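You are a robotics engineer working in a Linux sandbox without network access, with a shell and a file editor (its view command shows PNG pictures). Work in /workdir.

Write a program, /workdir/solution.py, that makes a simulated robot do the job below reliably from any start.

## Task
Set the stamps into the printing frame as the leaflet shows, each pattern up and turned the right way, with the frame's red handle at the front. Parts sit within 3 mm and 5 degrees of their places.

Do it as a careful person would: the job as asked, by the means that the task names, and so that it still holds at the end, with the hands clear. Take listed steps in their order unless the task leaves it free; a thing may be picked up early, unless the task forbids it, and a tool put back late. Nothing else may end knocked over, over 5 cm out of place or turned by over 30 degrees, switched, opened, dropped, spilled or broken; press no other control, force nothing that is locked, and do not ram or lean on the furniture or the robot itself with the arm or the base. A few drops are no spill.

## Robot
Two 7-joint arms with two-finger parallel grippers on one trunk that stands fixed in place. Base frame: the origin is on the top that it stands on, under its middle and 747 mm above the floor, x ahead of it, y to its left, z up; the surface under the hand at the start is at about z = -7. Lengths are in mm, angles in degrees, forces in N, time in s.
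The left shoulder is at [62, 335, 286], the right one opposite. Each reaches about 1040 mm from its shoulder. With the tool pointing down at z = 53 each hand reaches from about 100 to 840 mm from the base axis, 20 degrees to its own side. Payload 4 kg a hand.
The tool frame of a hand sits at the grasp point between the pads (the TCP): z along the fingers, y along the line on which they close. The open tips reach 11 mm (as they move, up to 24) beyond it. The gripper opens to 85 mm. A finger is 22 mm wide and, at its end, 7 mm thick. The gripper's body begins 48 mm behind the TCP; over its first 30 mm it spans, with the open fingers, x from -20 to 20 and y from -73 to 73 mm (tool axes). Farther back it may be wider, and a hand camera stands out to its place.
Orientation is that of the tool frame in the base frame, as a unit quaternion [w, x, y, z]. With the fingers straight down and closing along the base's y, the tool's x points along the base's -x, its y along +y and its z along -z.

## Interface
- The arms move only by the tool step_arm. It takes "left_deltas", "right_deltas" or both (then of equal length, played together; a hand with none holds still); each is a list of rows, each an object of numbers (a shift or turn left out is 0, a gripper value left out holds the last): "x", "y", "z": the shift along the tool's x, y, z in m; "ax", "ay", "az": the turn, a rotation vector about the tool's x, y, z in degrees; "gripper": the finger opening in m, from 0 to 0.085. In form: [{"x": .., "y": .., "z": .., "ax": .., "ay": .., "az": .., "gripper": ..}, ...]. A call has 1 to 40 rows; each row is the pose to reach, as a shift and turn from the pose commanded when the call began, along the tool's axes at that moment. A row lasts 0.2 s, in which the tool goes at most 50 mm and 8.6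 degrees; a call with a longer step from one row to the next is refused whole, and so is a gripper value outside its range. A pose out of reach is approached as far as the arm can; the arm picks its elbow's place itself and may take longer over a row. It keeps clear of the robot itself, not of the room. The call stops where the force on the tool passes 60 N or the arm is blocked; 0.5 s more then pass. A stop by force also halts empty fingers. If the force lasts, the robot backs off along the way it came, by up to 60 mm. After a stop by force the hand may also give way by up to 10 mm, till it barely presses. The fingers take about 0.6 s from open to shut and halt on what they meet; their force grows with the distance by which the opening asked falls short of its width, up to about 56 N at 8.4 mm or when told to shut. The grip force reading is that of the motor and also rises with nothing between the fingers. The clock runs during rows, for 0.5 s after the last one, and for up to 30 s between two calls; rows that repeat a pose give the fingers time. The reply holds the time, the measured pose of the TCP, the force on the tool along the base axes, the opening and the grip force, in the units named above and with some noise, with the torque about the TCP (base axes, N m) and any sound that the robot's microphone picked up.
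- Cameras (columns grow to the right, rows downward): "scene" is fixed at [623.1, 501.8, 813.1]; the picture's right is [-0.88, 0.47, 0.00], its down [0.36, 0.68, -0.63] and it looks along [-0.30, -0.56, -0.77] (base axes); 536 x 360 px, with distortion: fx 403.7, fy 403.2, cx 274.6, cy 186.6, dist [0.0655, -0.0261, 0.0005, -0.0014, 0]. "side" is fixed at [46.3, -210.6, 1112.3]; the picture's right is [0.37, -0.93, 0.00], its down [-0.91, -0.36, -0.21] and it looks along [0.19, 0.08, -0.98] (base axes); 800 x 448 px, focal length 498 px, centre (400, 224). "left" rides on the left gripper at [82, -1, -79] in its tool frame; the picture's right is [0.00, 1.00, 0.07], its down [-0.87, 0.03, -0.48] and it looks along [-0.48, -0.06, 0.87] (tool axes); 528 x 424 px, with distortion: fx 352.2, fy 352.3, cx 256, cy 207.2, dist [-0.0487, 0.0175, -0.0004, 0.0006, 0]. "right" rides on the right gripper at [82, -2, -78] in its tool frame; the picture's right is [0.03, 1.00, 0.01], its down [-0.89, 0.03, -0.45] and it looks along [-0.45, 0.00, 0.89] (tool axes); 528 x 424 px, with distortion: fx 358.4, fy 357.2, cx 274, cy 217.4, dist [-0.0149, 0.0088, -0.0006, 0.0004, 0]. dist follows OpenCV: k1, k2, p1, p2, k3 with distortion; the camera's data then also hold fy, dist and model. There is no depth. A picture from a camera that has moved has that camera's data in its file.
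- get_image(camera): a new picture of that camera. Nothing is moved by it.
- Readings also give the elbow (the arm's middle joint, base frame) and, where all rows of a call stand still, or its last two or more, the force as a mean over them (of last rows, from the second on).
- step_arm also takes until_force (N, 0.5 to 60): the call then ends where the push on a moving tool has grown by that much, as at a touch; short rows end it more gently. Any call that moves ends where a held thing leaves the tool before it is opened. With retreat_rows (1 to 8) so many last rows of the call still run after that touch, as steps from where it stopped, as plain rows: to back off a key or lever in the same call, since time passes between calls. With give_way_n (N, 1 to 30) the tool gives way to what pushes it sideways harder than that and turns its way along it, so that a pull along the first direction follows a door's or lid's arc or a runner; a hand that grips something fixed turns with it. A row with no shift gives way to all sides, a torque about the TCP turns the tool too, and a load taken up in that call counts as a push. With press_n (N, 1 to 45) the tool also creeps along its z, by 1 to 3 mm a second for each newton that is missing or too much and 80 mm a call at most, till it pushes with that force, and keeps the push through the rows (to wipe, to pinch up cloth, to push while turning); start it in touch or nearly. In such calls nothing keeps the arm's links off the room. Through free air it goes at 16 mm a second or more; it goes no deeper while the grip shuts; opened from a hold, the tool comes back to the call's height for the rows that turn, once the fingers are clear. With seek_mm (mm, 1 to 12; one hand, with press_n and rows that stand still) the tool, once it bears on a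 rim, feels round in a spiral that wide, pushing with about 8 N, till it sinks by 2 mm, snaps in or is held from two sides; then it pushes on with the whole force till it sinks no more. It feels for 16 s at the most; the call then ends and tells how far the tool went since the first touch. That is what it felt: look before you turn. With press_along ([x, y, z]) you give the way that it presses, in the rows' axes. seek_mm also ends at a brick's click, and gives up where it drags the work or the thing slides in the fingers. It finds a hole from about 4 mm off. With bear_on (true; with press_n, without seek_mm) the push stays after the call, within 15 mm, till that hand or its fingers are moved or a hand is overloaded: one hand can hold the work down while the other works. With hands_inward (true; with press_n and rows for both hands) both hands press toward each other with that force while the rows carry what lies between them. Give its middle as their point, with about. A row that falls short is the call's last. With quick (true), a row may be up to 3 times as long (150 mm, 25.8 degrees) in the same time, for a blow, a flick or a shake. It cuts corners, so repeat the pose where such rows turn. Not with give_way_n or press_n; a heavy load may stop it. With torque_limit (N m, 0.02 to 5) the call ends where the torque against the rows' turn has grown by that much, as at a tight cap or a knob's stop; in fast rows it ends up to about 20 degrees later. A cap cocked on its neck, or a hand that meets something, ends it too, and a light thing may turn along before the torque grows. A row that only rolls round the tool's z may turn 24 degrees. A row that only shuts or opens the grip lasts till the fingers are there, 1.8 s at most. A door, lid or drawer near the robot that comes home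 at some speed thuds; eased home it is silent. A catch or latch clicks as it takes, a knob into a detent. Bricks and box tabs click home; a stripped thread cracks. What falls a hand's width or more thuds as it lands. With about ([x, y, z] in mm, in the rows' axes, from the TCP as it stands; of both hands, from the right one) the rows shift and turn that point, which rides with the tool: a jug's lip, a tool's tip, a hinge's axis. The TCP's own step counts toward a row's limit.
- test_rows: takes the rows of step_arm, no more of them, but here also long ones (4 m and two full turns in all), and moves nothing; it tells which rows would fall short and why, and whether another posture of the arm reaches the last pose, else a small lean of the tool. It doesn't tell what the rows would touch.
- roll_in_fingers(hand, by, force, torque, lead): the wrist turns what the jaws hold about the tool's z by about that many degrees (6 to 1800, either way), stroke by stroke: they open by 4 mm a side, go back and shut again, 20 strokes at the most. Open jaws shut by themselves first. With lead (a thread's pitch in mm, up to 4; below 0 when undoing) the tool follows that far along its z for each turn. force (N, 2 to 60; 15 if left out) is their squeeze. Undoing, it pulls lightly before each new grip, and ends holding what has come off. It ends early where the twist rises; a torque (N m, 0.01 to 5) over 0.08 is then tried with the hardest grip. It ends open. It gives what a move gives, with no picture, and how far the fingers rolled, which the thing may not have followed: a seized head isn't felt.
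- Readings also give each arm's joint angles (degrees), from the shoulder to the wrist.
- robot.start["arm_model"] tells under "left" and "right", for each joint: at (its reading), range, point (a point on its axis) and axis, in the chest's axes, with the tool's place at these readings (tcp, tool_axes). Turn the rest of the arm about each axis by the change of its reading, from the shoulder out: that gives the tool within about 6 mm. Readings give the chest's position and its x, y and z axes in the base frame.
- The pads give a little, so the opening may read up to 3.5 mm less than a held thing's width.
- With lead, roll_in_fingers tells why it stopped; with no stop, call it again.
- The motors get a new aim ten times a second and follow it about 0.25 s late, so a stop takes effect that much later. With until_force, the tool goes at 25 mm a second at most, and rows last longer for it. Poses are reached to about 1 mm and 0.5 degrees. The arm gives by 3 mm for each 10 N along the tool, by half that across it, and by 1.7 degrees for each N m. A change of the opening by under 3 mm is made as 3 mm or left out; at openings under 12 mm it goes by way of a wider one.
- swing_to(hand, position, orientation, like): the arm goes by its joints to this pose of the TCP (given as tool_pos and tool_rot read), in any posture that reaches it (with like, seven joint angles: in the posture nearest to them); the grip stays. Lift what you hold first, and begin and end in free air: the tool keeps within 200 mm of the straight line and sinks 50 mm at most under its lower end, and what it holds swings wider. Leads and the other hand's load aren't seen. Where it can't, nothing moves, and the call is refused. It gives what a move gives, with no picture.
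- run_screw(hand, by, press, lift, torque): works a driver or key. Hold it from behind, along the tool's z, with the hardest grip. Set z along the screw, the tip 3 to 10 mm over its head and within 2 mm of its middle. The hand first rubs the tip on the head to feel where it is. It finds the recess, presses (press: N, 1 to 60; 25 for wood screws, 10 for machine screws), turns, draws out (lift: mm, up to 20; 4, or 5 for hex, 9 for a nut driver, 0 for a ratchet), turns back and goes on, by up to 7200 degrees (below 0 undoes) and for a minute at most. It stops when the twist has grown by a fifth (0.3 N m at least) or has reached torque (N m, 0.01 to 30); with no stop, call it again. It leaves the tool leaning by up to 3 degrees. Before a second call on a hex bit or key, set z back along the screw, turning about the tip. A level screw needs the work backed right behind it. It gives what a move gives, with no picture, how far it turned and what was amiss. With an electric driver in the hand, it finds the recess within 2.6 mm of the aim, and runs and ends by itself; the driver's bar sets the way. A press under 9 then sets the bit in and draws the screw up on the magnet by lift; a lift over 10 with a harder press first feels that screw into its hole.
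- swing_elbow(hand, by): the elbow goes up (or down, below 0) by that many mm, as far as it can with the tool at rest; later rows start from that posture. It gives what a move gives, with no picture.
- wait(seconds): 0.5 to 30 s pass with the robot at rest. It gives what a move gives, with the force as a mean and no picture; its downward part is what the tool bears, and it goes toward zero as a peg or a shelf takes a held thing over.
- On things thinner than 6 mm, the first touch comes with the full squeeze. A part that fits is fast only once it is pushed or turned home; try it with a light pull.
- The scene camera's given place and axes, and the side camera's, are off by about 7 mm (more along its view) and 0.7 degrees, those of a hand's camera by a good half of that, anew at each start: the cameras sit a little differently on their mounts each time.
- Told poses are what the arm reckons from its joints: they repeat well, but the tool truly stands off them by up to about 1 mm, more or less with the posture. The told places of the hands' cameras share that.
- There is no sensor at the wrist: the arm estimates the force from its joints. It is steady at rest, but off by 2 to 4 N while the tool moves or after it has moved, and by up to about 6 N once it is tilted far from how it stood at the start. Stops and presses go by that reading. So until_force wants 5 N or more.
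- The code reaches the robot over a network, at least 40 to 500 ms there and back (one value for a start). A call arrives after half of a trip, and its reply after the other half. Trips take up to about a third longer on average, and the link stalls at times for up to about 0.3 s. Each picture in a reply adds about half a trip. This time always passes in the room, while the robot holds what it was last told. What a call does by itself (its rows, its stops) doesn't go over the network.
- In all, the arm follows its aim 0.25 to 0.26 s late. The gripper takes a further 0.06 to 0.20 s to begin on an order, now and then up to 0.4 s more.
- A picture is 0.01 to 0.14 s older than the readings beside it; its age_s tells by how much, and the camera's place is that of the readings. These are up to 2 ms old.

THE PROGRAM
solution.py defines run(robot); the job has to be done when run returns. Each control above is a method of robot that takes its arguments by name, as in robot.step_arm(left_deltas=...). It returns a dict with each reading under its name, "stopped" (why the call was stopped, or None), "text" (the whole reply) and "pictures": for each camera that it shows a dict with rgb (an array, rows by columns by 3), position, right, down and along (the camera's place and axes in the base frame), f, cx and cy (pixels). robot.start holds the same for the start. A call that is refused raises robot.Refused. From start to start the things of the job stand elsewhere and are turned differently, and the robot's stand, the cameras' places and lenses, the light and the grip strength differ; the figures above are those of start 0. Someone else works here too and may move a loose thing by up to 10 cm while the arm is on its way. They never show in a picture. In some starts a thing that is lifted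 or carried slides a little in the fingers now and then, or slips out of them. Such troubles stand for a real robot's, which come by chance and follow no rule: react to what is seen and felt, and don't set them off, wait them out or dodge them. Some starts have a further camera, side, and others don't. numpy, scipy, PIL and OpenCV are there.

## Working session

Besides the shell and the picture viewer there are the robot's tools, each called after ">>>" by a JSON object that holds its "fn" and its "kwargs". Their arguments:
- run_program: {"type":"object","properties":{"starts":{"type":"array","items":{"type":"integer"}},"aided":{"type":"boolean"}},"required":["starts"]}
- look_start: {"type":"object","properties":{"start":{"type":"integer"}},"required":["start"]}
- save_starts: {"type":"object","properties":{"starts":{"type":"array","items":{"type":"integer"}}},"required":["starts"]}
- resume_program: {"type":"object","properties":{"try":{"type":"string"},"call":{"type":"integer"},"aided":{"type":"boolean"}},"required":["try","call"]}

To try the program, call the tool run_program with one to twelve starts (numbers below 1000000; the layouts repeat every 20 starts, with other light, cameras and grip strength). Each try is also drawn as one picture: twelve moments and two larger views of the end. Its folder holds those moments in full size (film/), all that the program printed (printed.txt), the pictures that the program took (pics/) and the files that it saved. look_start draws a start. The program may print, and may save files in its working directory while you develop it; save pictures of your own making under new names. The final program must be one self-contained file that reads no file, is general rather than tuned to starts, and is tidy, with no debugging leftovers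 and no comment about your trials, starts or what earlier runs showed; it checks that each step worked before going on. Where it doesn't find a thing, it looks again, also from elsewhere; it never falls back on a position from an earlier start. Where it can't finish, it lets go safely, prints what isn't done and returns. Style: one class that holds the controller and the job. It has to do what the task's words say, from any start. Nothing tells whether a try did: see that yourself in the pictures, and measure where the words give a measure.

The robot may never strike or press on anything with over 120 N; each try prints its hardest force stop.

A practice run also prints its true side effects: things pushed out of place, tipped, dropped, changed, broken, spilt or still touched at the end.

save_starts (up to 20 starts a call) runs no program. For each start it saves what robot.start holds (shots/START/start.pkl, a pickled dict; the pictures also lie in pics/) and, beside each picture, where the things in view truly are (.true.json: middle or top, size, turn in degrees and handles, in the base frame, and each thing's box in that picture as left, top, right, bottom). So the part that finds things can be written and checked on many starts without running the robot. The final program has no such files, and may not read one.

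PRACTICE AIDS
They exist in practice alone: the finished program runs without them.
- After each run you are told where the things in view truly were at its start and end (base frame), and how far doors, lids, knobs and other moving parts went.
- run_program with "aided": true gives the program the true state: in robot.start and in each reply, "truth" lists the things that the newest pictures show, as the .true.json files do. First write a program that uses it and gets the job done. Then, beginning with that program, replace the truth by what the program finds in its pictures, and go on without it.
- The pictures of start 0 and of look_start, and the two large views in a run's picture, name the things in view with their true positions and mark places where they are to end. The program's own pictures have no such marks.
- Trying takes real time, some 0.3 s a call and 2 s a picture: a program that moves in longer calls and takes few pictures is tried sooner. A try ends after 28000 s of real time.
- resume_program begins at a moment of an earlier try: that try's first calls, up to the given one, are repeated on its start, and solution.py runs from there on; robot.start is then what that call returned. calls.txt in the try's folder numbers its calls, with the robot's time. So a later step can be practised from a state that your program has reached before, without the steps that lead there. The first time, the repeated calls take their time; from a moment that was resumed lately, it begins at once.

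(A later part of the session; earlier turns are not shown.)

```bash
cd /workdir && wc -l src/*.py && cat src/d_job.py
```

```text
  236 src/a_geom.py
  497 src/b_vision.py
  119 src/c_room.py
  895 src/d_job.py
 1747 total
# ---------------------------------------------------------------- the job

class Typesetter:
    """Controls the arms and does the job. A RuntimeError tells that the job can't be taken further."""

    def __init__(self, robot):
        self.robot, self.readings = robot, robot.start
        self.shoulders = {}
        for hand in HANDS:
            foot, shoulder = robot.start["arm_model"][hand]["point"][:2]
            self.shoulders[hand] = np.add(robot.start["chest position"], [*foot[:2], shoulder[2]])
        self.brackets = {hand: inverse(self.tool(hand)) @ told_camera(robot.start["pictures"][hand]) for hand in HANDS}
        self.mounts = {hand: np.eye(4) for hand in HANDS}
        self.hands, self.parked = HANDS, set()
        self.table, self.scale = 0.0, 1.0
        self.frame = self.home = self.leaflet = self.design = self.held = self.lost_at = None
        self.loose, self.seated, self.refused, self.ground = [], set(), [], []

    # ------------------------------------------------------------ readings and plain moves

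    def tool(self, hand):
        w, x, y, z = self.readings[hand + "_tool_rot"]
        return make_pose(self.readings[hand + "_tool_pos"], Rotation.from_quat([x, y, z, w]).as_matrix())

    def gap(self, hand):
        return float(np.clip(self.readings[hand + "_finger_gap"], 0, WIDE_OPEN))

    def rows(self, hand, poses, gap):
        grip = {} if gap is None else {"gripper": gap / 1000}
        rows, last = [], np.zeros(3)
        for step in inverse(self.tool(hand)) @ np.array(poses):
            short = turn_of(step)
            long = short * (1 - 360 / (np.linalg.norm(short) + 1e-9))
            last = min(short, long, key=lambda way: np.linalg.norm(way - last))
            rows.append(dict(zip(("x", "y", "z", "ax", "ay", "az"), np.r_[step[:3, 3] / 1000, last].tolist()), **grip))
        return {hand + "_deltas": rows}

    def play(self, hand, poses, gap=None, **options):
        """Runs the tool through these poses; False if it was stopped."""
        self.readings = self.robot.step_arm(**self.rows(hand, poses, gap), **options)
        return not self.readings["stopped"]

    def rehearse(self, hand, poses, gap=None):
        """What the arm says of running through these poses."""
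        poses = poses[::-1][::len(poses) // 40 + 1][::-1]
        return self.robot.test_rows(**self.rows(hand, poses, gap))["text"]

    def is_at(self, hand, goal, distance, angle):
        miss = inverse(self.tool(hand)) @ goal
        return np.linalg.norm(miss[:3, 3]) < distance and np.linalg.norm(turn_of(miss)) < angle

    def straight(self, hand, goal, step=20.0, gap=None, **options):
        return self.play(hand, line(self.tool(hand), goal, step), gap, **options)

    def set_gap(self, hand, gap):
        self.play(hand, [self.tool(hand)] * 2, gap)

    # ------------------------------------------------------------ finding a way

    def wrist(self, hand, poses):
        """The wrist's distance and heading from the shoulder."""
        reach = poses[..., :3, 3] - HAND_LENGTH * poses[..., :3, 2] - self.shoulders[hand]
        return np.linalg.norm(reach, axis=-1), heading(reach.T)

    def roll(self, hand, pose):
        """The wrist's roll, which is 0 with the camera on the far side."""
        return wrap(tool_values(pose)[5] - self.wrist(hand, pose)[1])

    def overreach(self, hand, poses):
        """How far the wrist is beyond its range, or swung round toward the mast or the back."""
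        distance, azimuth = self.wrist(hand, poses)
        inward = azimuth * HAND_SIGN[hand]
        return np.max([WRIST_REACH[0] - distance, distance - WRIST_REACH[1], 3 * (inward - 93), 3 * (-inward - 115)])

    def strain(self, hand, pose):
        """A cost that grows toward the arm's limits and is infinite beyond them."""
        excess = self.overreach(hand, pose)
        roll = np.inf if excess > 0 else abs(self.roll(hand, pose))
        return np.inf if roll > ROLL_LIMIT else 0.5 * max(0, roll - 125) + 0.3 * max(0, excess + 40)

    def room(self):
        """The leaflet and the wall; till the leaflet is read, it is taken to stand right behind the frame."""
        if self.frame is None:
            return []
        pose, half = self.leaflet, SHEET_HALF
        if pose is None:
            pose, half = self.frame @ make_pose(np.array([0, FRAME_HALF[1] - 20, -FRAME_HEIGHT]) * self.scale), 400
        return [solid(pose @ make_pose(rotation=turn(x=SHEET_SLOPE)), (-half, 0, -300), (half, SHEET_LENGTH, 0), 6),
                solid(pose, (-2000, WALL_BEHIND, 0), (2000, 2000, 2000))]

    def piece_solid(self, piece):
        return solid(piece.pose, *piece_box(piece.kind) * self.scale)

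    def piece_corners(self, kind):
        return corners(*piece_box(kind) * self.scale)

    def piece_skin(self, kind):
        return skin(*piece_box(kind) * self.scale, 10)

    def arm_solids(self, hand):
        joints = [self.shoulders[hand], self.readings[hand + "_elbow"],
                  *transform(self.tool(hand), [[0, 0, -HAND_LENGTH], [0, 0, -40], [60, 0, -110]])]
        return [rod(start, end, radius) for start, end, radius in zip(joints, joints[1:], (50, 70, 70, 70))]

    def obstacles(self, without=None):
        """All that a hand has to keep clear of, but for the other arm."""
        solids = self.room() + MAST
        for shoulder in self.shoulders.values():
            foot = shoulder * [1, 1, 0]
            solids += [rod(foot, shoulder, 48), solid(make_pose(foot), (-50, -50, -20), (50, 50, 10))]
        if self.frame is not None:
            x, y, z, half, out = np.array([*FRAME_HALF, FRAME_HEIGHT, HANDLE_HALF, HANDLE_OUT]) * self.scale
            solids += [solid(self.frame, (-x, -y, -z), (x, y, 0)),
                       solid(self.frame, (-half, -y - out, -z), (half, 0, 0)),
                       solid(np.eye(4), (-2000, -2000, -500), (2000, 2000, self.table))]
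        pieces = self.seated_pieces(self.frame) + [piece for piece in self.loose if piece is not without]
        return solids + [self.piece_solid(piece) for piece in pieces]

    def holds(self, hand):
        return self.held is not None and self.held.hand == hand

    def laden_skin(self, hand, gap):
        """Points on the hand and on what it holds; with no gap given, the opening stays as it is."""
        points = hand_skin(gap or self.gap(hand))
        if not self.holds(hand):
            return points
        return np.vstack([points, transform(inverse(self.held.grip), self.piece_skin(self.held.kind))])

    def routes(self, hand, goal, gap):
        """Paths to the goal that keep the hand and its load clear and don't wind the wrist past its stop."""
        tool = self.tool(hand)
        start, end = tool_values(tool), tool_values(goal)
        roll = self.readings[hand + "_joint angles"][6] * HAND_SIGN[hand]
        start[5] = self.wrist(hand, tool)[1] + roll + wrap(self.roll(hand, tool) - roll)
        end[5] = self.wrist(hand, goal)[1] + self.roll(hand, goal)
        points, solids = self.laden_skin(hand, gap), self.obstacles() + self.arm_solids(OTHER_HAND[hand])
        wanted = clearances([tool, goal], points, solids, 9.0) - 1
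        allowed = max(self.overreach(hand, tool), 0) + 2
        for way in detours(start, end):
            path = path_through(way, 25 if self.held else 40)
            if (self.overreach(hand, path) < allowed
                    and (clearances(path_through(way, 20), points, solids, 9.0) > wanted).all()):
                yield path

    def travel(self, hand, goal, gap=None, onward=()):
        """Moves to the goal, provided that the onward poses are in reach from there."""
        if self.frame is not None:
            self.park(OTHER_HAND[hand])
        return self.follow_route(hand, goal, gap, onward)

    def follow_route(self, hand, goal, gap=None, onward=()):
        self.raise_elbow(hand)
        for path in itertools.islice(self.routes(hand, goal, gap), 0, 13, 4):
            verdict = self.rehearse(hand, [*path, *onward], gap)
            if "no clear posture" in verdict:
                break
            if "fall short" not in verdict:
                self.parked.discard(hand)
                if all(self.advance(hand, part, gap) for part in np.array_split(path, (len(path) - 1) // 18 + 1)):
                    return True
                break
        self.refused.append((hand, goal))
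        return False

    def advance(self, hand, poses, gap):
        self.raise_elbow(hand)
        return self.play(hand, poses, gap) and self.is_at(hand, poses[-1], 8, 1.5)

    def raise_elbow(self, hand):
        """Turning the tool swings the elbow out to the side; this brings it back up, clear of the mast and the wall."""
        reach = transform(self.tool(hand), -HAND_LENGTH * UP) - self.shoulders[hand]
        reach /= np.linalg.norm(reach)
        out = np.cross(reach, np.cross(self.readings[hand + "_elbow"] - self.shoulders[hand], reach))
        sag = np.linalg.norm(out) * np.linalg.norm(reach[:2]) - out[2]
        if sag > 30:
            self.readings = self.robot.swing_elbow(hand=hand, by=float(min(sag, 380)))

    def right_wrist(self, hand):
        """Leaning the tool far can turn the wrist over; this swings it back, with the tool along the forearm."""
        for inward, roll in itertools.product((60, 35, 0), (90, -90)):
            if abs(self.readings[hand + "_joint angles"][4]) < 100:
                return
            azimuth = inward * HAND_SIGN[hand]
            place, lean = self.shoulders[hand] + turn(z=azimuth) @ [385, 0, -55], turn(z=azimuth) @ [0, -33, 0]
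            goal = tool_poses([*place, *lean[:2], azimuth + roll])[0]
            if self.has_room(hand, goal, None, 39) and self.travel(hand, goal):
                like = [*self.readings[hand + "_joint angles"][:4], 0, 15, roll * HAND_SIGN[hand]]
                with contextlib.suppress(self.robot.Refused):
                    self.readings = self.robot.swing_to(hand=hand, position=self.readings[hand + "_tool_pos"],
                                                        orientation=self.readings[hand + "_tool_rot"], like=like)

    def was_refused(self, hand, goal):
        return any(hand == other and np.linalg.norm(goal[:3, 3] - pose[:3, 3]) < 8
                   and np.linalg.norm(goal[:3, :3] - pose[:3, :3]) < 0.12 for other, pose in self.refused)

    def has_room(self, hand, pose, gap, margin):
        return clearances(pose, self.laden_skin(hand, gap), self.obstacles()).min() > margin

    def park(self, hand):
        """Takes a hand up and as far to its own side as the wall allows."""
        if hand in self.parked:
            return
        roll = np.clip(self.roll(hand, self.tool(hand)), -90, 90)
        for outward, own_roll in itertools.product((85, 60, 30, 0, -15, -30, -45), (roll, -90, 90)):
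            azimuth = -outward * HAND_SIGN[hand]
            place = self.shoulders[hand] + turn(z=azimuth) @ [290, 0, 130 if outward > 45 else 260]
            goal = tool_poses([*place, 0, 0, azimuth + own_roll])[0]
            if self.has_room(hand, goal, None, 15) and self.follow_route(hand, goal):
                self.parked.add(hand)
                return

    # ------------------------------------------------------------ looking

    def view_of(self, camera, picture):
        view = make_view(picture)
        if camera not in HANDS:
            return view
        view.hand, view.camera = camera, view.told @ self.mounts[camera]
        view.tool = view.told @ inverse(self.brackets[camera])
        return hiding(view, [transform(view.tool, corners(*box)) for box in hand_boxes(self.gap(camera))[:6]], 6)

    def look(self, camera):
        return self.view_of(camera, self.robot.get_image(camera=camera)["pictures"][camera])

    def past_load(self, view):
        """The view with the held piece masked out."""
        if not self.holds(view.hand):
            return view
        return hiding(view, [transform(view.tool @ inverse(self.held.grip), self.piece_skin(self.held.kind))])

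    def look_at(self, point, distance, hand=None, side=None, lean=15):
        """A view with this point in its middle, taken from that side if possible; None if no hand gets there."""
        hands, gap = ([self.held.hand], None) if self.held else ([hand] if hand else self.hands, WIDE_OPEN)
        options = []
        for hand, bearing, own_lean in itertools.product(hands, range(0, 360, 20), (-25, -10, 0, 15, 28)):
            pose = make_pose(rotation=turn(z=bearing) @ turn(y=-own_lean) @ TOOL_DOWN)
            pose[:3, 3] = point - transform(pose @ self.brackets[hand], [0, -0.12 * distance, distance])
            wanted = tool_values(self.tool(hand))[5] if side is None else side
            cost = (self.strain(hand, pose) + abs(wrap(bearing - wanted)) * (0.05 if side is None else 0.5)
                    + 0.5 * abs(own_lean - lean) + 10 * (hand in self.parked))
            if np.isfinite(cost):
                options.append((cost, hand, pose))
        options.sort(key=lambda option: option[0])
        roomy = ((hand, pose) for _, hand, pose in options if self.has_room(hand, pose, gap, 20))
        for hand, pose in itertools.islice(roomy, 20):
            if self.travel(hand, pose, gap):
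                return self.past_load(self.look(hand))
        return None

    def seat_in(self, frame, pocket):
        place = np.array([*POCKETS[pocket], -POCKET_DEPTH]) * self.scale
        return frame @ make_pose(place, turn(z=self.design[pocket][1]))

    def seated_pieces(self, frame):
        return [Record(kind=self.design[pocket][0], pose=self.seat_in(frame, pocket)) for pocket in self.seated]

    def fit_frame(self, view, pose, height_doubt=0.7):
        """Finds the frame near this pose, by its own edges and by the patterns of what is set in it; or None."""
        covered = hiding(view, [transform(piece.pose, self.piece_corners(piece.kind))
                                for piece in self.seated_pieces(pose)], 2)
        points = transform(pose, FRAME_EDGES[:, :3] * self.scale)
        parts = [FRAME_EDGES[in_sight(covered, points) | ~in_sight(view, points)]]
        for pocket in self.seated:
            kind, yaw = self.design[pocket]
            parts.append(relief_edges(kind, RELIEF_TOP - POCKET_DEPTH, 5, yaw, POCKETS[pocket], slack=0.6))
        model, freedom = np.vstack(parts), (4, 4, height_doubt, 0.3, 0.3, 1.5)
        fit = fit_edges(view, model, pose, self.scale, freedom)
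        if fit.quality < 0.8:
            pose = align_frame(view, model, pose, self.scale, height_doubt / 200)
            fit = max(fit, fit_edges(view, model, pose, self.scale, freedom), key=lambda fit: fit.quality)
        fit = best_in_line(view, model, fit, self.scale, freedom, COLUMN_PITCH)
        return fit if fit.quality > 0.65 and len(fit.points) > 80 else None

    def track_frame(self, view, afield=False):
        """Updates the frame's pose from a view. Only afield, with all of it in view, may it have moved far."""
< truncated lines 282-630 >
...s)
            if plan is None and searches == 4:
                break
            if plan is None:
                self.loose = [piece for piece in self.loose
                              if not self.suits(piece, pockets) and not self.is_astray(piece)]
                self.search(skip=searches)
                looks, searches, self.refused = 0, searches + 1, []
                continue
            just_seen, astray = any(plan.piece is piece for piece in fresh), self.is_astray(plan.piece)
            if just_seen and self.is_at(plan.hand, plan.hover, 15, 8):
                return plan
            if astray and not just_seen or self.travel(plan.hand, plan.hover, plan.opening, [plan.at]):
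                if just_seen and (astray or looks > 3):
                    return plan
                fresh, looks = self.look_again(plan.hand, plan.piece), looks + 1
        raise RuntimeError("the next piece can't be found or can't be reached")

    def clasp(self, hand, width):
        """Shuts the fingers; True if they meet something of this width. If not, they open again."""
        opening = self.gap(hand)
        self.set_gap(hand, max(width - 12, 0))
        caught = abs(self.gap(hand) - width) < 4
        if not caught:
            self.set_gap(hand, opening)
        return caught

    def pick(self, plan):
        """Takes the piece and lifts it; False if the fingers didn't get it."""
        hand, piece = plan.hand, plan.piece
        self.straight(hand, plan.over, gap=plan.opening)
        if apart(self.tool(hand), plan.over) > (plan.opening - plan.width) / 7:
            self.straight(hand, plan.over)
        self.straight(hand, plan.at, 5, until_force=12)
        if self.is_at(hand, plan.at, 3, 2) and self.clasp(hand, plan.width):
            self.held = amended(plan, kind=piece.kind, fallen=piece.fallen)
            self.loose = [other for other in self.loose if other is not piece]
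        else:
            self.refused.append((hand, plan.hover))
        lifted = shifted(plan.over, TIP_HEIGHT * UP)
        self.play(hand, [*line(self.tool(hand), lifted, 20), *line(lifted, plan.hover, 30)])
        return self.holds(hand)

    def still_held(self, hand):
        if self.holds(hand) and self.gap(hand) < self.held.width - 5:
            self.held, self.lost_at = None, np.array([*self.tool(hand)[:2, 3], self.frame[2, 3]])
        return self.holds(hand)

    def check_grip(self, view):
        """Measures how the piece lies in the fingers, between which it can slide and tip."""
        kind, pose = self.held.kind, view.tool @ inverse(self.held.grip)
        across = np.round(np.abs(self.held.grip[:3, 1]))
        freedom = np.r_[np.where(across, 0.7, 3), np.where(across, 4, 0.3)]
        fit = fit_piece(view, kind, pose, self.scale, freedom)
        if fit.quality < 0.8 or not fit.good:
            steps = lattice(np.r_[11 * (1 - across), 21 * across], np.r_[11 * (1 - across), 7 * across].astype(int))
            pose = search_edges(view, EDGES[kind], pose, self.scale, steps, 0.6)
            fit = max(fit, fit_piece(view, kind, pose, self.scale, freedom), key=lambda fit: fit.score)
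        if fit.quality > 0.62 and fit.likeness > 0.5:
            self.held.grip = inverse(fit.pose) @ view.tool
            return True
        return False

    def release(self, hand):
        """Lets go and rises; returns the pose in which the piece was left."""
        grip, pose = self.held.grip, self.tool(hand) @ inverse(self.held.grip)
        self.set_gap(hand, self.held.width + 6)
        self.held = None
        self.straight(hand, self.above(pose, grip))
        return pose

    def corner_first(self, goal, pocket, signs):
        """Tool poses that dip one corner of the piece into the pocket, lay it against two walls and right it."""
        half = half_size(self.held.kind) * self.scale
        tilts = signs * ((2.1, 15) if self.held.kind == "strip" else (7.5, 7.5))
        rim = self.frame @ make_pose((*np.multiply(POCKETS[pocket], self.scale) + signs * half, 0))
        from_corner = inverse(shifted(rim, -POCKET_DEPTH * self.scale * UP)) @ goal
        return np.array([rim @ make_pose((*signs * (x, y), z), turn(-tilts[1] * across, tilts[0] * along)) @ from_corner
                         for x, y, z, along, across in CORNER_FIRST])

    def way_in(self, hand, goal, pocket, attempt):
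        """By the corner that suits the arm and nudges the frame back to where it stood; by others in later attempts."""
        points, solids = hand_skin(self.held.width), self.obstacles()
        drift = transform(inverse(self.frame), self.home[:3, 3])[:2] + 9 * attempt * rectangle(1, 1)[attempt % 4]
        ways = []
        for signs in rectangle(1, 1):
            poses = self.corner_first(goal, pocket, signs)
            cost = (self.strain(hand, poses[4]) + 100 * (clearances(poses, points, solids).min() < 0)
                    - clearances(poses, points, self.room(), 15).min() - signs @ np.clip(drift, -5, 5))
            ways.append((cost, np.concatenate([line(self.tool(hand), poses[0], 20), poses[1:]])))
        ways.sort(key=lambda way: way[0])
        return next((poses for _, poses in ways if "fall short" not in self.rehearse(hand, poses)), None)

    def lower_onto(self, hand, goal):
        """Sinks till the held piece bears on something; True if that is at the goal's height."""
        for _ in range(2):
            depth = self.tool(hand)[2, 3] - goal[2, 3]
            self.straight(hand, shifted(self.tool(hand), -(depth + 2) * UP), 2.5 + depth / 15, until_force=10)
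            if self.tool(hand)[2, 3] < goal[2, 3] + 2.5:
                return True
        return False

    def insert(self, hand, pocket):
        """Seats the held piece; False if it is still in the hand or lost."""
        for attempt in range(5):
            _, seat = min(self.seatings(hand, self.held.grip, pocket), key=lambda way: way[0], default=(0, None))
            if seat is None:
                break
            arrived = self.travel(hand, self.above(seat, self.held.grip), None, [seat @ self.held.grip])
            if not self.still_held(hand):
                break
            if not arrived:
                continue
            view, in_frame = self.look(hand), inverse(self.frame) @ seat
            if not self.check_grip(view):
                break
            if attempt == 3 or not self.track_frame(self.past_load(view)):
                self.survey_frame()
                continue
            goal = self.frame @ in_frame @ self.held.grip
            if self.overhangs(goal, self.held.width):
                break
            if apart(goal, self.tool(hand)) > 6:
                continue
            way = self.way_in(hand, goal, pocket, attempt)
            if way is None:
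                self.refused.append((hand, self.above(seat, self.held.grip)))
            elif self.play(hand, way, until_force=22) and self.lower_onto(hand, goal):
                self.release(hand)
                return True
            self.straight(hand, self.above(seat, self.held.grip))
        return False

    def meetings(self, giver, taker):
        """Poses for the held strip, each with a grip, in which the other hand can take it from the pattern's side."""
        held, found = self.held, []
        roll = turn(x=np.copysign(45, -held.grip[1, 2]))
        fist = [solid(held.grip, *box) for box in hand_boxes(held.width + 10)]
        ways = [amended(way, grip=shifted(way.grip, (held.grip[0, 3] + along, 0, 0)))
                for way in grips(held.kind, self.scale) if way.cost == 0 for along in (-55, 55)]
        ways = [way for way in ways if abs(way.grip[0, 3]) < 75 and clearances(way.grip, hand_skin(45), fist).min() > 6]
        for way, x, y, yaw in itertools.product(ways, (220, 300, 380), (-180, -90, 0, 90, 180), range(0, 360, 30)):
            pose = make_pose((x, y, self.table + CARRY_HEIGHT + 12), turn(z=yaw) @ roll)
            tools = {giver: pose @ held.grip, taker: pose @ way.grip}
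            if tools["right"][1, 2] - tools["left"][1, 2] > 1:
                cost = sum(self.strain(hand, tool) + abs(self.roll(hand, tool)) / 5 for hand, tool in tools.items())
                found.append((cost + apart(pose, self.tool(giver)) / 20, pose, way, tools))
        for cost, pose, way, tools in sorted(found, key=lambda meeting: meeting[0]):
            if np.isfinite(cost) and all(self.has_room(hand, tool, 45, 5) for hand, tool in tools.items()):
                yield pose, way

    def hand_over(self, giver):
        """Rights a strip that lay on its side by passing it to the other hand."""
        taker, back = OTHER_HAND[giver], make_pose(-60 * UP)
        for pose, way in itertools.islice(self.meetings(giver, taker), 0, 24, 3):
            goal = pose @ way.grip
            if (self.still_held(giver) and self.travel(giver, pose @ self.held.grip) and self.still_held(giver)
                    and self.follow_route(taker, goal @ back, 45, [goal])):
                if self.straight(taker, goal, 5, until_force=12) and self.clasp(taker, way.width):
                    self.set_gap(giver, self.held.width + 10)
                    self.held = amended(way, hand=taker, kind=self.held.kind, fallen=False)
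                    self.straight(giver, self.tool(giver) @ back)
                    return
                self.straight(taker, goal @ back)

    def free_places(self, hand):
        """Where this hand can set the held piece on the known part of the table, the nearest places first."""
        held, solids, fingers = self.held, self.obstacles(), hand_skin(self.held.width + 8)
        outline = np.vstack([transform(pose, self.piece_skin(held.kind)) for pose in (held.rest, np.eye(4))])
        outline[:, 2] = 23
        ground = cv2.convexHull(np.array(self.ground, np.float32))
        spots = grid(*(np.arange(axis.min(), axis.max(), 25) for axis in ground[:, 0].T), self.table).reshape(-1, 3)
        spots = [spot for spot in spots if cv2.pointPolygonTest(ground, spot[:2], False) > 0
                 and clearances(make_pose(spot), 23 * UP[None], solids).min() > 16]
        spots.sort(key=lambda spot: np.linalg.norm(spot - self.tool(hand)[:3, 3]))
        yaw = tool_values(self.tool(hand))[5] - tool_values(held.rest @ held.grip)[5]
        for spot, change in itertools.product(spots, (0, 45, -45, 90, -90, 135, -135, 180)):
            pose = make_pose(spot, turn(z=yaw + change))
            tool = pose @ held.rest @ held.grip
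            room = self.strain(hand, tool) < 25 and clearances(pose, outline, solids).min()
            if room > 8 and clearances(tool, fingers, solids).min() > 2:
                yield Record(kind=held.kind, pose=pose, fallen=False, room=room)

    def resting_places(self, hand):
        """Poses in which to let the held piece go; first those from which it can be taken to its pocket."""
        kind, makeshift = self.held.kind, []
        pocket = min(self.vacant(), key=lambda pocket: self.design[pocket][0] != kind)
        for place in self.free_places(hand):
            worth_a_plan = place.room > 22 and sum(other.room > 22 for other in makeshift) < 50
            onward = worth_a_plan and self.cheapest(self.transfers([place], [pocket]))
            if onward and onward.cost < 50:
                yield place.pose @ self.held.rest
            else:
                makeshift.append(place)
        yield from (place.pose @ self.held.rest for place in sorted(makeshift, key=lambda place: -place.room))

    def set_aside(self, hand):
        """Sets the held piece on the table, to be taken anew; False if it isn't known how it lies."""
        held = self.held
        for pose in itertools.islice(self.resting_places(hand), 12):
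            if self.travel(hand, self.above(pose, held.grip), None, [pose @ held.grip]):
                if not self.still_held(hand):
                    return False
                measured = not held.fallen and self.check_grip(self.look(hand))
                self.straight(hand, shifted(pose @ held.grip, 35 * UP))
                if self.lower_onto(hand, pose @ held.grip) or not measured:
                    self.lost_at = self.release(hand)[:3, 3]
                    if not held.fallen:
                        self.loose.append(Record(kind=held.kind, pose=pose, fallen=False))
                    return not held.fallen
                self.straight(hand, self.above(pose, held.grip))
        raise RuntimeError("there is no free place to set a piece down")

    def deliver(self, plan):
        """Takes the held piece to its pocket, or else to a free place; False if it isn't known where it ended."""
        if plan.piece.kind == "strip" and abs(plan.grip[2, 1]) > 0.5:
            self.hand_over(plan.hand)
        if plan.pocket is None or not self.insert(plan.hand, plan.pocket):
            return any(self.still_held(hand) and self.set_aside(hand) for hand in HANDS)
        view = self.look(plan.hand)
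        self.seated.add(plan.pocket)
        self.track_frame(view)
        self.note_seats(view, [plan.pocket])
        if plan.pocket not in self.seated:
            self.lost_at = self.seat_in(self.frame, plan.pocket)[:3, 3]
        return plan.pocket in self.seated

    def fill(self, pockets):
        """One attempt to get a piece into one of these pockets."""
        for hand in HANDS:
            self.right_wrist(hand)
        plan = self.approach(pockets)
        if self.pick(plan) and not (self.still_held(plan.hand) and self.deliver(plan)):
            self.search()

    def work(self):
        self.locate_frame()
        self.measure_frame()
        self.study_leaflet()
        for view in self.sweep(340):
            self.note_pieces(view)
        for _ in range(4 * len(POCKETS)):
            self.fill(next(set(step) - self.seated for step in STEPS if set(step) - self.seated))
            if not self.vacant():
                self.survey_frame()
                if not self.vacant():
                    return
        raise RuntimeError("too many attempts have failed")

    def withdraw(self):
        """Sets down what is still held, right where it is, and takes both hands away."""
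        if self.held:
            hand = self.held.hand
            for _ in range(6):
                if not self.straight(hand, shifted(self.tool(hand), -80 * UP), 5, until_force=10):
                    break
            self.release(hand)
        for hand in HANDS:
            self.park(hand)

    def run(self):
        for task in (self.work, self.withdraw):
            try:
                task()
            except (RuntimeError, self.robot.Refused) as reason:
                print(f"Stopped: {reason}.")
        undone = [POCKET_NAMES[pocket] for pocket in self.vacant()]
        print(f"Not set: {'; '.join(undone)}." if undone else "All stamps and both strips are set in the frame.")


def run(robot):
    Typesetter(robot).run()
```

```bash
cd /workdir && sed -n 280,632p src/d_job.py
```

```text
        fits = filter(None, [self.fit_frame(view, pose) for pose in poses])
        fit = max(fits, key=lambda fit: fit.quality, default=None)
        moved = fit and apart(fit.pose, self.frame) > 10
        if not fit or moved and not afield:
            return False
        self.frame, self.home = fit.pose, fit.pose if moved else self.home
        return True

    def survey_frame(self):
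        """Looks at the whole frame, wherever it stands by now, and at what lies in it and round it."""
        for distance, side in ((310, None), (420, 0), (420, 120), (420, -120)):
            view = self.look_at(self.frame[:3, 3], distance, side=side)
            if view and self.note_all(view):
                return
        raise RuntimeError("the printing frame is no longer to be seen")

    def sight_frame(self, views):
        """Takes the frame's rough place and size from the view that shows it best."""
        fits = [(find_frame(view, self.table + FRAME_HEIGHT, 1.0), view) for view in views]
        fits = [(fit, view) for fit, view in fits if fit and fit.quality > 0.75]
        if fits:
            fit, view = max(fits, key=lambda found: found[0].quality)
            eye = view.camera[:3, 3]
            self.scale = (eye[2] - self.table) / (eye[2] - fit.pose[2, 3] + FRAME_HEIGHT)
            self.frame = make_pose(eye + (fit.pose[:3, 3] - eye) * self.scale, turn(z=heading(fit.pose[:, 0])))
        return bool(fits)

    def locate_frame(self):
        pictures = self.robot.start["pictures"]
        if self.sight_frame([self.view_of(*item) for item in pictures.items()]):
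            return
        for (x, y, bearing), hand in itertools.product(((330, 200, 110), (250, 180, 80), (380, 190, 125)), HANDS):
            sign = -HAND_SIGN[hand]
            self.straight(hand, shifted(self.tool(hand), (420 - self.tool(hand)[2, 3]) * UP), 40)
            self.travel(hand, tool_poses([x, sign * y, 420, 0, 0, sign * bearing])[0])
            if self.sight_frame([self.look(camera) for camera in pictures if camera == hand or camera not in HANDS]):
                return
        raise RuntimeError("the printing frame wasn't found")

    def circle_frame(self, hand):
        """Views of the frame from four sides; none if the arm stands beside the leaflet, next to the wall."""
        if transform(inverse(self.frame), self.shoulders[hand])[1] > FRAME_HALF[1]:
            return []
        middle = self.frame[:3, 3]
        away, sign = heading(middle - self.shoulders[hand]), np.copysign(1, self.roll(hand, self.tool(hand)))
        views = (self.look_at(middle, distance, hand, away + sign * roll, lean)
                 for roll, distance, lean in ((130, 340, 0), (45, 200, 15), (-45, 340, 15), (-130, 200, 0)))
        return list(filter(None, views))

    def feel_frame(self, hand):
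        """Sets the finger tips on the frame's two middle rails.

        Returns how much higher they are than was thought (0 if out of reach), or None if the frame has moved.
        """
        gap = ROW_PITCH * self.scale - 7.5
        goals = [self.frame @ make_pose(tip_reach(gap) * UP, turn(z=yaw) @ TOOL_DOWN) for yaw in (0, 180)]
        for goal in sorted(goals, key=lambda goal: self.strain(hand, goal) - goal[:, 0] @ self.tool(hand)[:, 0]):
            if self.travel(hand, shifted(goal, 30 * UP), gap, [goal]):
                fit = self.fit_frame(self.look(hand), self.frame)
                if not fit or apart(fit.pose, self.frame) > 4:
                    return None
                self.straight(hand, shifted(goal, -9 * UP), 2.5, until_force=10)
                error = self.tool(hand)[2, 3] - goal[2, 3]
                self.straight(hand, shifted(goal, 60 * UP))
                return error if abs(error) < 5 else None
        return 0.0

    def adopt(self, calibration, views):
        self.table, self.scale, self.mounts = calibration.table, calibration.scale, calibration.mounts
        self.frame = self.home = shifted(calibration.places["frame"], FRAME_HEIGHT * self.scale * UP)
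        for view in views:
            view.camera = view.told @ self.mounts[view.hand]

    def measure(self):
        """Finds the things' size, the table's height and how the hand cameras sit; False if the views disagree."""
        views = [view for hand in HANDS for view in self.circle_frame(hand)]
        self.sight_frame(views[-2:])
        for height_doubt in (8, 2):
            sightings = self.sightings(views, height_doubt)
            counts = Counter(seen.view.hand for seen in sightings if seen.thing == "frame")
            if max(counts.values(), default=0) < 3:
                return False
            calibration = calibrate(sightings, self.scale, self.table, 12)
            self.adopt(calibration, views)
        hands = [hand for hand in HANDS if counts[hand] >= 3]
        error = self.feel_frame(hands[-1]) if calibration.error < 0.3 else None
        if error is None:
            return False
        self.adopt(calibrate(sightings, self.scale, self.table + error, 0.2), views)
        self.hands = hands
        for view in views:
            self.note_pieces(view)
        return True

    def measure_frame(self):
        """Measures till the frame has stood still throughout."""
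        for _ in range(4):
            if self.measure():
                return
            self.table, self.mounts = 0.0, {hand: np.eye(4) for hand in HANDS}
            self.sight_frame(filter(None, [self.look_at(self.frame[:3, 3], 400)]))
        raise RuntimeError("the frame couldn't be measured")

    def sightings(self, views, height_doubt):
        """The frame and the stamps in these views; a stamp has the same number in each."""
        found, marks = [], []
        for view in views:
            fit = self.fit_frame(view, self.frame, height_doubt) or find_frame(view, self.frame[2, 3], self.scale)
            if fit:
                found.append(sighting(view, fit, self.scale, "frame"))
            for piece in find_pieces(view, self.table, self.scale, (4, 4, height_doubt, 0, 0, 6)):
                if piece.kind != "strip":
                    marks.append(piece.pose)
                    first = next(number for number, mark in enumerate(marks) if apart(mark, piece.pose) < 25)
                    found.append(sighting(view, piece, self.scale, first))
        return found

    def study_leaflet(self):
        toward_front = heading(-self.frame[:, 1])
        spots = ((130, 190), (210, 200), (50, 200), (130, 250), (280, 230))
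        for (x, y), distance in itertools.product(spots, (290, 230)):
            view = self.look_at(transform(self.frame, [x, y, 40]), distance, side=toward_front, lean=-15)
            panel = view and read_leaflet(view)
            if panel:
                eye, facing = view.camera[:3, 3], turn(z=heading(panel.pose[:, 0]))
                offset = facing @ turn(x=SHEET_SLOPE) @ [*PANEL_PLACE, 0]
                ray = panel.pose[:3, 3] - eye
                self.leaflet = make_pose(eye + ray * (self.table + offset[2] - eye[2]) / ray[2] - offset, facing)
                self.design = panel.design
                self.note_pieces(view)
                return
        raise RuntimeError("the leaflet couldn't be read")

    def face_of(self, piece):
        return transform(piece.pose, RELIEF_TOP * self.scale * UP)

    def add_loose(self, piece):
        """Lists a piece in place of what was taken to lie there. Pictures on the leaflet are no pieces."""
        middle = RELIEF_TOP / 2 * UP[None]
        if self.leaflet is None or clearances(piece.pose, middle, self.room()).min() > -12:
            distances = clearances(piece.pose, middle, [self.piece_solid(other) for other in self.loose])
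            self.loose = [other for other, distance in zip(self.loose, distances) if distance > 2] + [piece]

    def note_pieces(self, view):
        """Lists the pieces that lie flat on the table in this view."""
        for piece in find_pieces(view, self.table, self.scale):
            if (np.abs(transform(inverse(self.frame), piece.pose[:3, 3])[:2]) / FRAME_HALF).max() > self.scale:
                self.ground.append(piece.pose[:2, 3])
                self.add_loose(piece)

    def note_strays(self, view):
        """Lists missing pieces that lie on something, or askew, in this view."""
        for rise in (8, 22, 40):
            for kind, pose in piece_guesses(view, self.table + rise, self.scale) if self.missing() else ():
                known = [piece for piece in self.loose + self.seated_pieces(self.frame) if piece.kind == kind]
                pixels = project(view, [self.face_of(piece) for piece in [Record(pose=pose)] + known])
                if kind in self.missing() and (np.linalg.norm(pixels[1:] - pixels[0], axis=1) > 15).all():
                    piece = fit_askew(view, kind, pose, self.scale)
                    if piece.good and -10 < piece.pose[2, 3] - self.table < 55:
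                        self.bed(view, piece, sinking=2)
                        self.add_loose(piece)

    def bed(self, view, piece, sinking=14):
        """Slides a piece along the line of sight till it rests on something; False if nothing is near."""
        sight = view.camera[:3, 3] - piece.pose[:3, 3]
        points, solids = self.piece_skin(piece.kind), self.obstacles()
        for rise in range(-sinking, 13):
            if clearances(shifted(piece.pose, rise * sight / sight[2]), points, solids).min() > -2:
                piece.pose = shifted(piece.pose, (rise + 2) * sight / sight[2])
                return rise > -sinking
        return False

    def note_fallen(self, view):
        """Lists a missing piece that lies on its side or its face in this view. Its kind is a guess."""
        for kind in {kind == "strip": kind for kind in self.missing()}.values():
            fits = [fit_askew(view, kind, pose, self.scale, fallen=True) for rise in (0, 20, 40)
                    for pose in fallen_guesses(view, kind, self.table + rise, self.scale)]
            for piece in sorted(fits, key=lambda fit: -fit.score):
                if piece.good and piece.shown > 0.9 and self.bed(view, piece):
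                    self.add_loose(piece)
                    break

    def note_seats(self, view, pockets):
        """Checks which of these pockets hold the right piece, rightly turned and fully down."""
        for pocket in pockets:
            kind, seat = self.design[pocket][0], self.seat_in(self.frame, pocket)
            fit = fit_piece(view, kind, seat, self.scale, (3, 3, 1.5, 0, 0, 3), sunk=True)
            miss = inverse(seat) @ fit.pose
            if fit.good and np.linalg.norm(miss[:3, 3]) < 3 and np.linalg.norm(turn_of(miss)) < 4:
                self.seated.add(pocket)
            elif in_sight(view, transform(seat, EDGES[kind][:, :3] * self.scale)).mean() > 0.6:
                self.seated.discard(pocket)

    def vacant(self):
        return [pocket for pocket in range(len(POCKETS)) if pocket not in self.seated]

    def missing(self):
        needed = Counter(self.design[pocket][0] for pocket in self.vacant())
        return needed - Counter(piece.kind for piece in [*self.loose, self.held] if piece)

    def note_all(self, view):
        """Takes in all that a view shows; True if the frame is among it.

        Filled pockets, which a dropped piece may cover, are checked again only once none is vacant.
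        """
        framed = (in_sight(view, transform(self.frame, FRAME_EDGES[:, :3] * self.scale)).mean() > 0.6
                  and self.track_frame(view, afield=True))
        if framed:
            self.note_seats(view, self.vacant() or range(len(POCKETS)))
        self.note_pieces(view)
        self.note_strays(view)
        self.note_fallen(view)
        return framed

    def sweep(self, distance, side=None):
        """Views of the table round the frame, for as long as a piece is missing."""
        spots = transform(self.frame, [(270, 90, 0), (270, -130, 0), (0, -220, 0), (-270, -130, 0), (-270, 90, 0)])
        for spot in spots if self.lost_at is None else [self.lost_at, self.frame[:3, 3], *spots]:
            view = self.missing() and self.look_at(spot, distance, side=side, lean=28)
            if view:
                yield view

    def search(self, skip=0):
        """Looks from more and more sides, but for the first few, till every piece that is still needed is found."""
        for distance, side in ((300, None), (280, 0), (380, 120), (300, -120), (240, None))[skip:]:
            for view in self.sweep(distance, side):
                self.note_all(view)

    # ------------------------------------------------------------ planning a transfer

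    def above(self, pose, grip):
        """The tool's pose from which it goes straight down to a piece at this pose."""
        return shifted(pose @ grip, max(self.table + CARRY_HEIGHT - pose[2, 3], 35) * UP)

    def seatings(self, hand, grip, pocket):
        """Cost and pose for each way to seat a piece so gripped with the fingers over the rails."""
        seat, period = self.seat_in(self.frame, pocket), SYMMETRY[self.design[pocket][0]]
        for yaw in range(0, 360, period):
            pose = seat @ make_pose(rotation=turn(z=yaw))
            if abs((pose @ grip)[:3, 1] @ self.frame[:3, 1]) > 0.9:
                cost = max(self.strain(hand, pose @ grip), self.strain(hand, self.above(pose, grip)))
                if np.isfinite(cost) and not self.was_refused(hand, self.above(pose, grip)):
                    yield cost + 2 * np.linalg.norm((pose @ grip - self.tool(hand))[:3, 0]), pose

    def way_out(self, piece, grip):
        """The tool's poses on a piece, with the tips just over it, and drawn back to where it is carried."""
        goal = piece.pose @ grip
        up = UP - goal[2, 1] * goal[:3, 1]
        tips = transform(goal, tip_reach(WIDE_OPEN / 2) * UP)[2] - 10 * np.hypot(*goal[:2, 2])
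        over = shifted(goal, up * (transform(piece.pose, self.piece_corners(piece.kind))[:, 2].max() + 3 - tips))
        rise = max(self.table + CARRY_HEIGHT + TIP_HEIGHT - tips, 35) - (over - goal)[2, 3]
        return goal, over, shifted(over, rise * np.array([*-1.2 * goal[:2, 2], 1]))

    def grasps(self, pieces):
        """The ways to take one of these pieces that are within an arm's reach."""
        for piece in pieces:
            top = np.argmax([piece.pose[2] @ face.pose[:, 2] for face in block_faces(piece.kind)])
            for way in (way for way in grips(piece.kind, self.scale, top) if (piece.pose @ way.grip)[2, 2] < -0.5):
                at, over, hover = self.way_out(piece, way.grip)
                for hand in self.hands:
                    cost = way.cost + max(self.strain(hand, at), self.strain(hand, hover)) + 60 * abs(at[2, 1])
                    if np.isfinite(cost) and not self.was_refused(hand, hover):
                        cost += 12 * (hand in self.parked) + 0.02 * apart(hover, self.tool(hand))
                        yield amended(way, piece=piece, hand=hand, at=at, over=over, hover=hover, pocket=None,
                                      goal=None, cost=cost - 15 * self.is_at(hand, hover, 15, 8))

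    def transfers(self, pieces, pockets):
        """The grasps with which a piece can be seated, and in which the camera sees its pattern."""
        for grasp, pocket in itertools.product(self.grasps(pieces), pockets):
            if self.design[pocket][0] == grasp.piece.kind and grasp.grip[2, 0] > -0.3 and not grasp.piece.fallen:
                for cost, goal in self.seatings(grasp.hand, grasp.grip, pocket):
                    yield amended(grasp, cost=grasp.cost + cost, pocket=pocket, goal=goal)

    def overhangs(self, tool, width):
        """Whether the fingers, shut on this width, would come down on a seated piece."""
        seated = [self.piece_solid(piece) for piece in self.seated_pieces(self.frame)]
        return (clearances(tool, hand_skin(width - 4), seated) < 0).any()

    def cheapest(self, plans):
        """The best of these plans that leaves the hand room, with the opening to come down with; or None."""
        best = None
        for plan in sorted(plans, key=lambda plan: plan.cost):
            if best and best.cost <= plan.cost:
                break
            solids = self.obstacles(without=plan.piece)
            poses = [plan.at, plan.over, plan.hover]
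            eye = (plan.hover @ self.brackets[plan.hand])[:3, 3]
            sight = np.linspace(eye, transform(plan.piece.pose, self.piece_corners(plan.piece.kind)), 20).reshape(-1, 3)
            plan.cost += 100 * (clearances(np.eye(4), sight, MAST).min() < 0)
            ends = [] if plan.goal is None else [plan.goal @ plan.grip]
            if any(clearances(end, hand_skin(plan.width + 4), solids).min() < 0.3 or self.overhangs(end, plan.width)
                   for end in ends):
                continue
            for spare in (16, 10, 6):
                points = hand_skin(plan.width + spare)
                if clearances(poses, points, solids).min() > 1 + spare / 8:
                    plan.opening = plan.width + spare
                    plan.cost += 2 * (16 - spare) + 0.5 * (40 - clearances(poses + ends, points, self.room()).min())
                    best = plan if best is None or plan.cost < best.cost else best
                    break
        return best

    def suits(self, piece, pockets):
        return any(self.design[pocket][0] == piece.kind for pocket in pockets)

    def is_astray(self, piece):
        return piece.fallen or piece.pose[2, 3] > self.table + 6

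    def plan(self, pockets):
        """A transfer into one of these pockets, or a grasp that sets aside a piece that is awkward or in the way."""
        astray = list(filter(self.is_astray, self.loose))
        wanted = [piece for piece in self.loose if self.suits(piece, pockets)]
        beside = (piece for piece, other in itertools.product(self.loose, wanted) if piece is not other
                  and clearances(piece.pose, self.piece_skin(piece.kind), [self.piece_solid(other)])[0] < 20)
        return (self.cheapest(self.grasps(astray)) or self.cheapest(self.transfers(wanted, pockets))
                or self.cheapest(self.grasps(wanted)) or self.cheapest(self.grasps(beside)))

    # ------------------------------------------------------------ handling

    def look_again(self, hand, piece):
        """Measures a piece, and those round it, from where the hand is; or from straight above if it is astray.

        Returns the pieces so seen.
        """
        place, astray = self.face_of(piece), self.is_astray(piece)
        view = astray and self.look_at(place, 270 if piece.kind == "strip" else 190, lean=28) or self.look(hand)
        known = self.loose = [other for other in self.loose if other is not piece]
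        again = fit_piece(view, piece.kind, piece.pose, self.scale)
        if abs(piece.pose[2, 3] - self.table) > 3 or not again.good:
            again = fit_askew(view, piece.kind, piece.pose, self.scale)
        if again.good:
            self.add_loose(again)
        else:
            self.lost_at = place
        if astray:
            self.note_all(view)
        else:
            self.note_pieces(view)
        return [seen for seen in self.loose if all(seen is not other for other in known)]

    def approach(self, pockets):
        """Brings a hand over a piece that a new picture shows there, and returns the plan for it."""
        fresh, looks, searches = [], 0, 0
        for _ in range(60):
            plan = self.plan(pockets)
            if plan is None and searches == 4:
                break
            if plan is None:
                self.loose = [piece for piece in self.loose
                              if not self.suits(piece, pockets) and not self.is_astray(piece)]
                self.search(skip=searches)
                looks, searches, self.refused = 0, searches + 1, []
                continue
```

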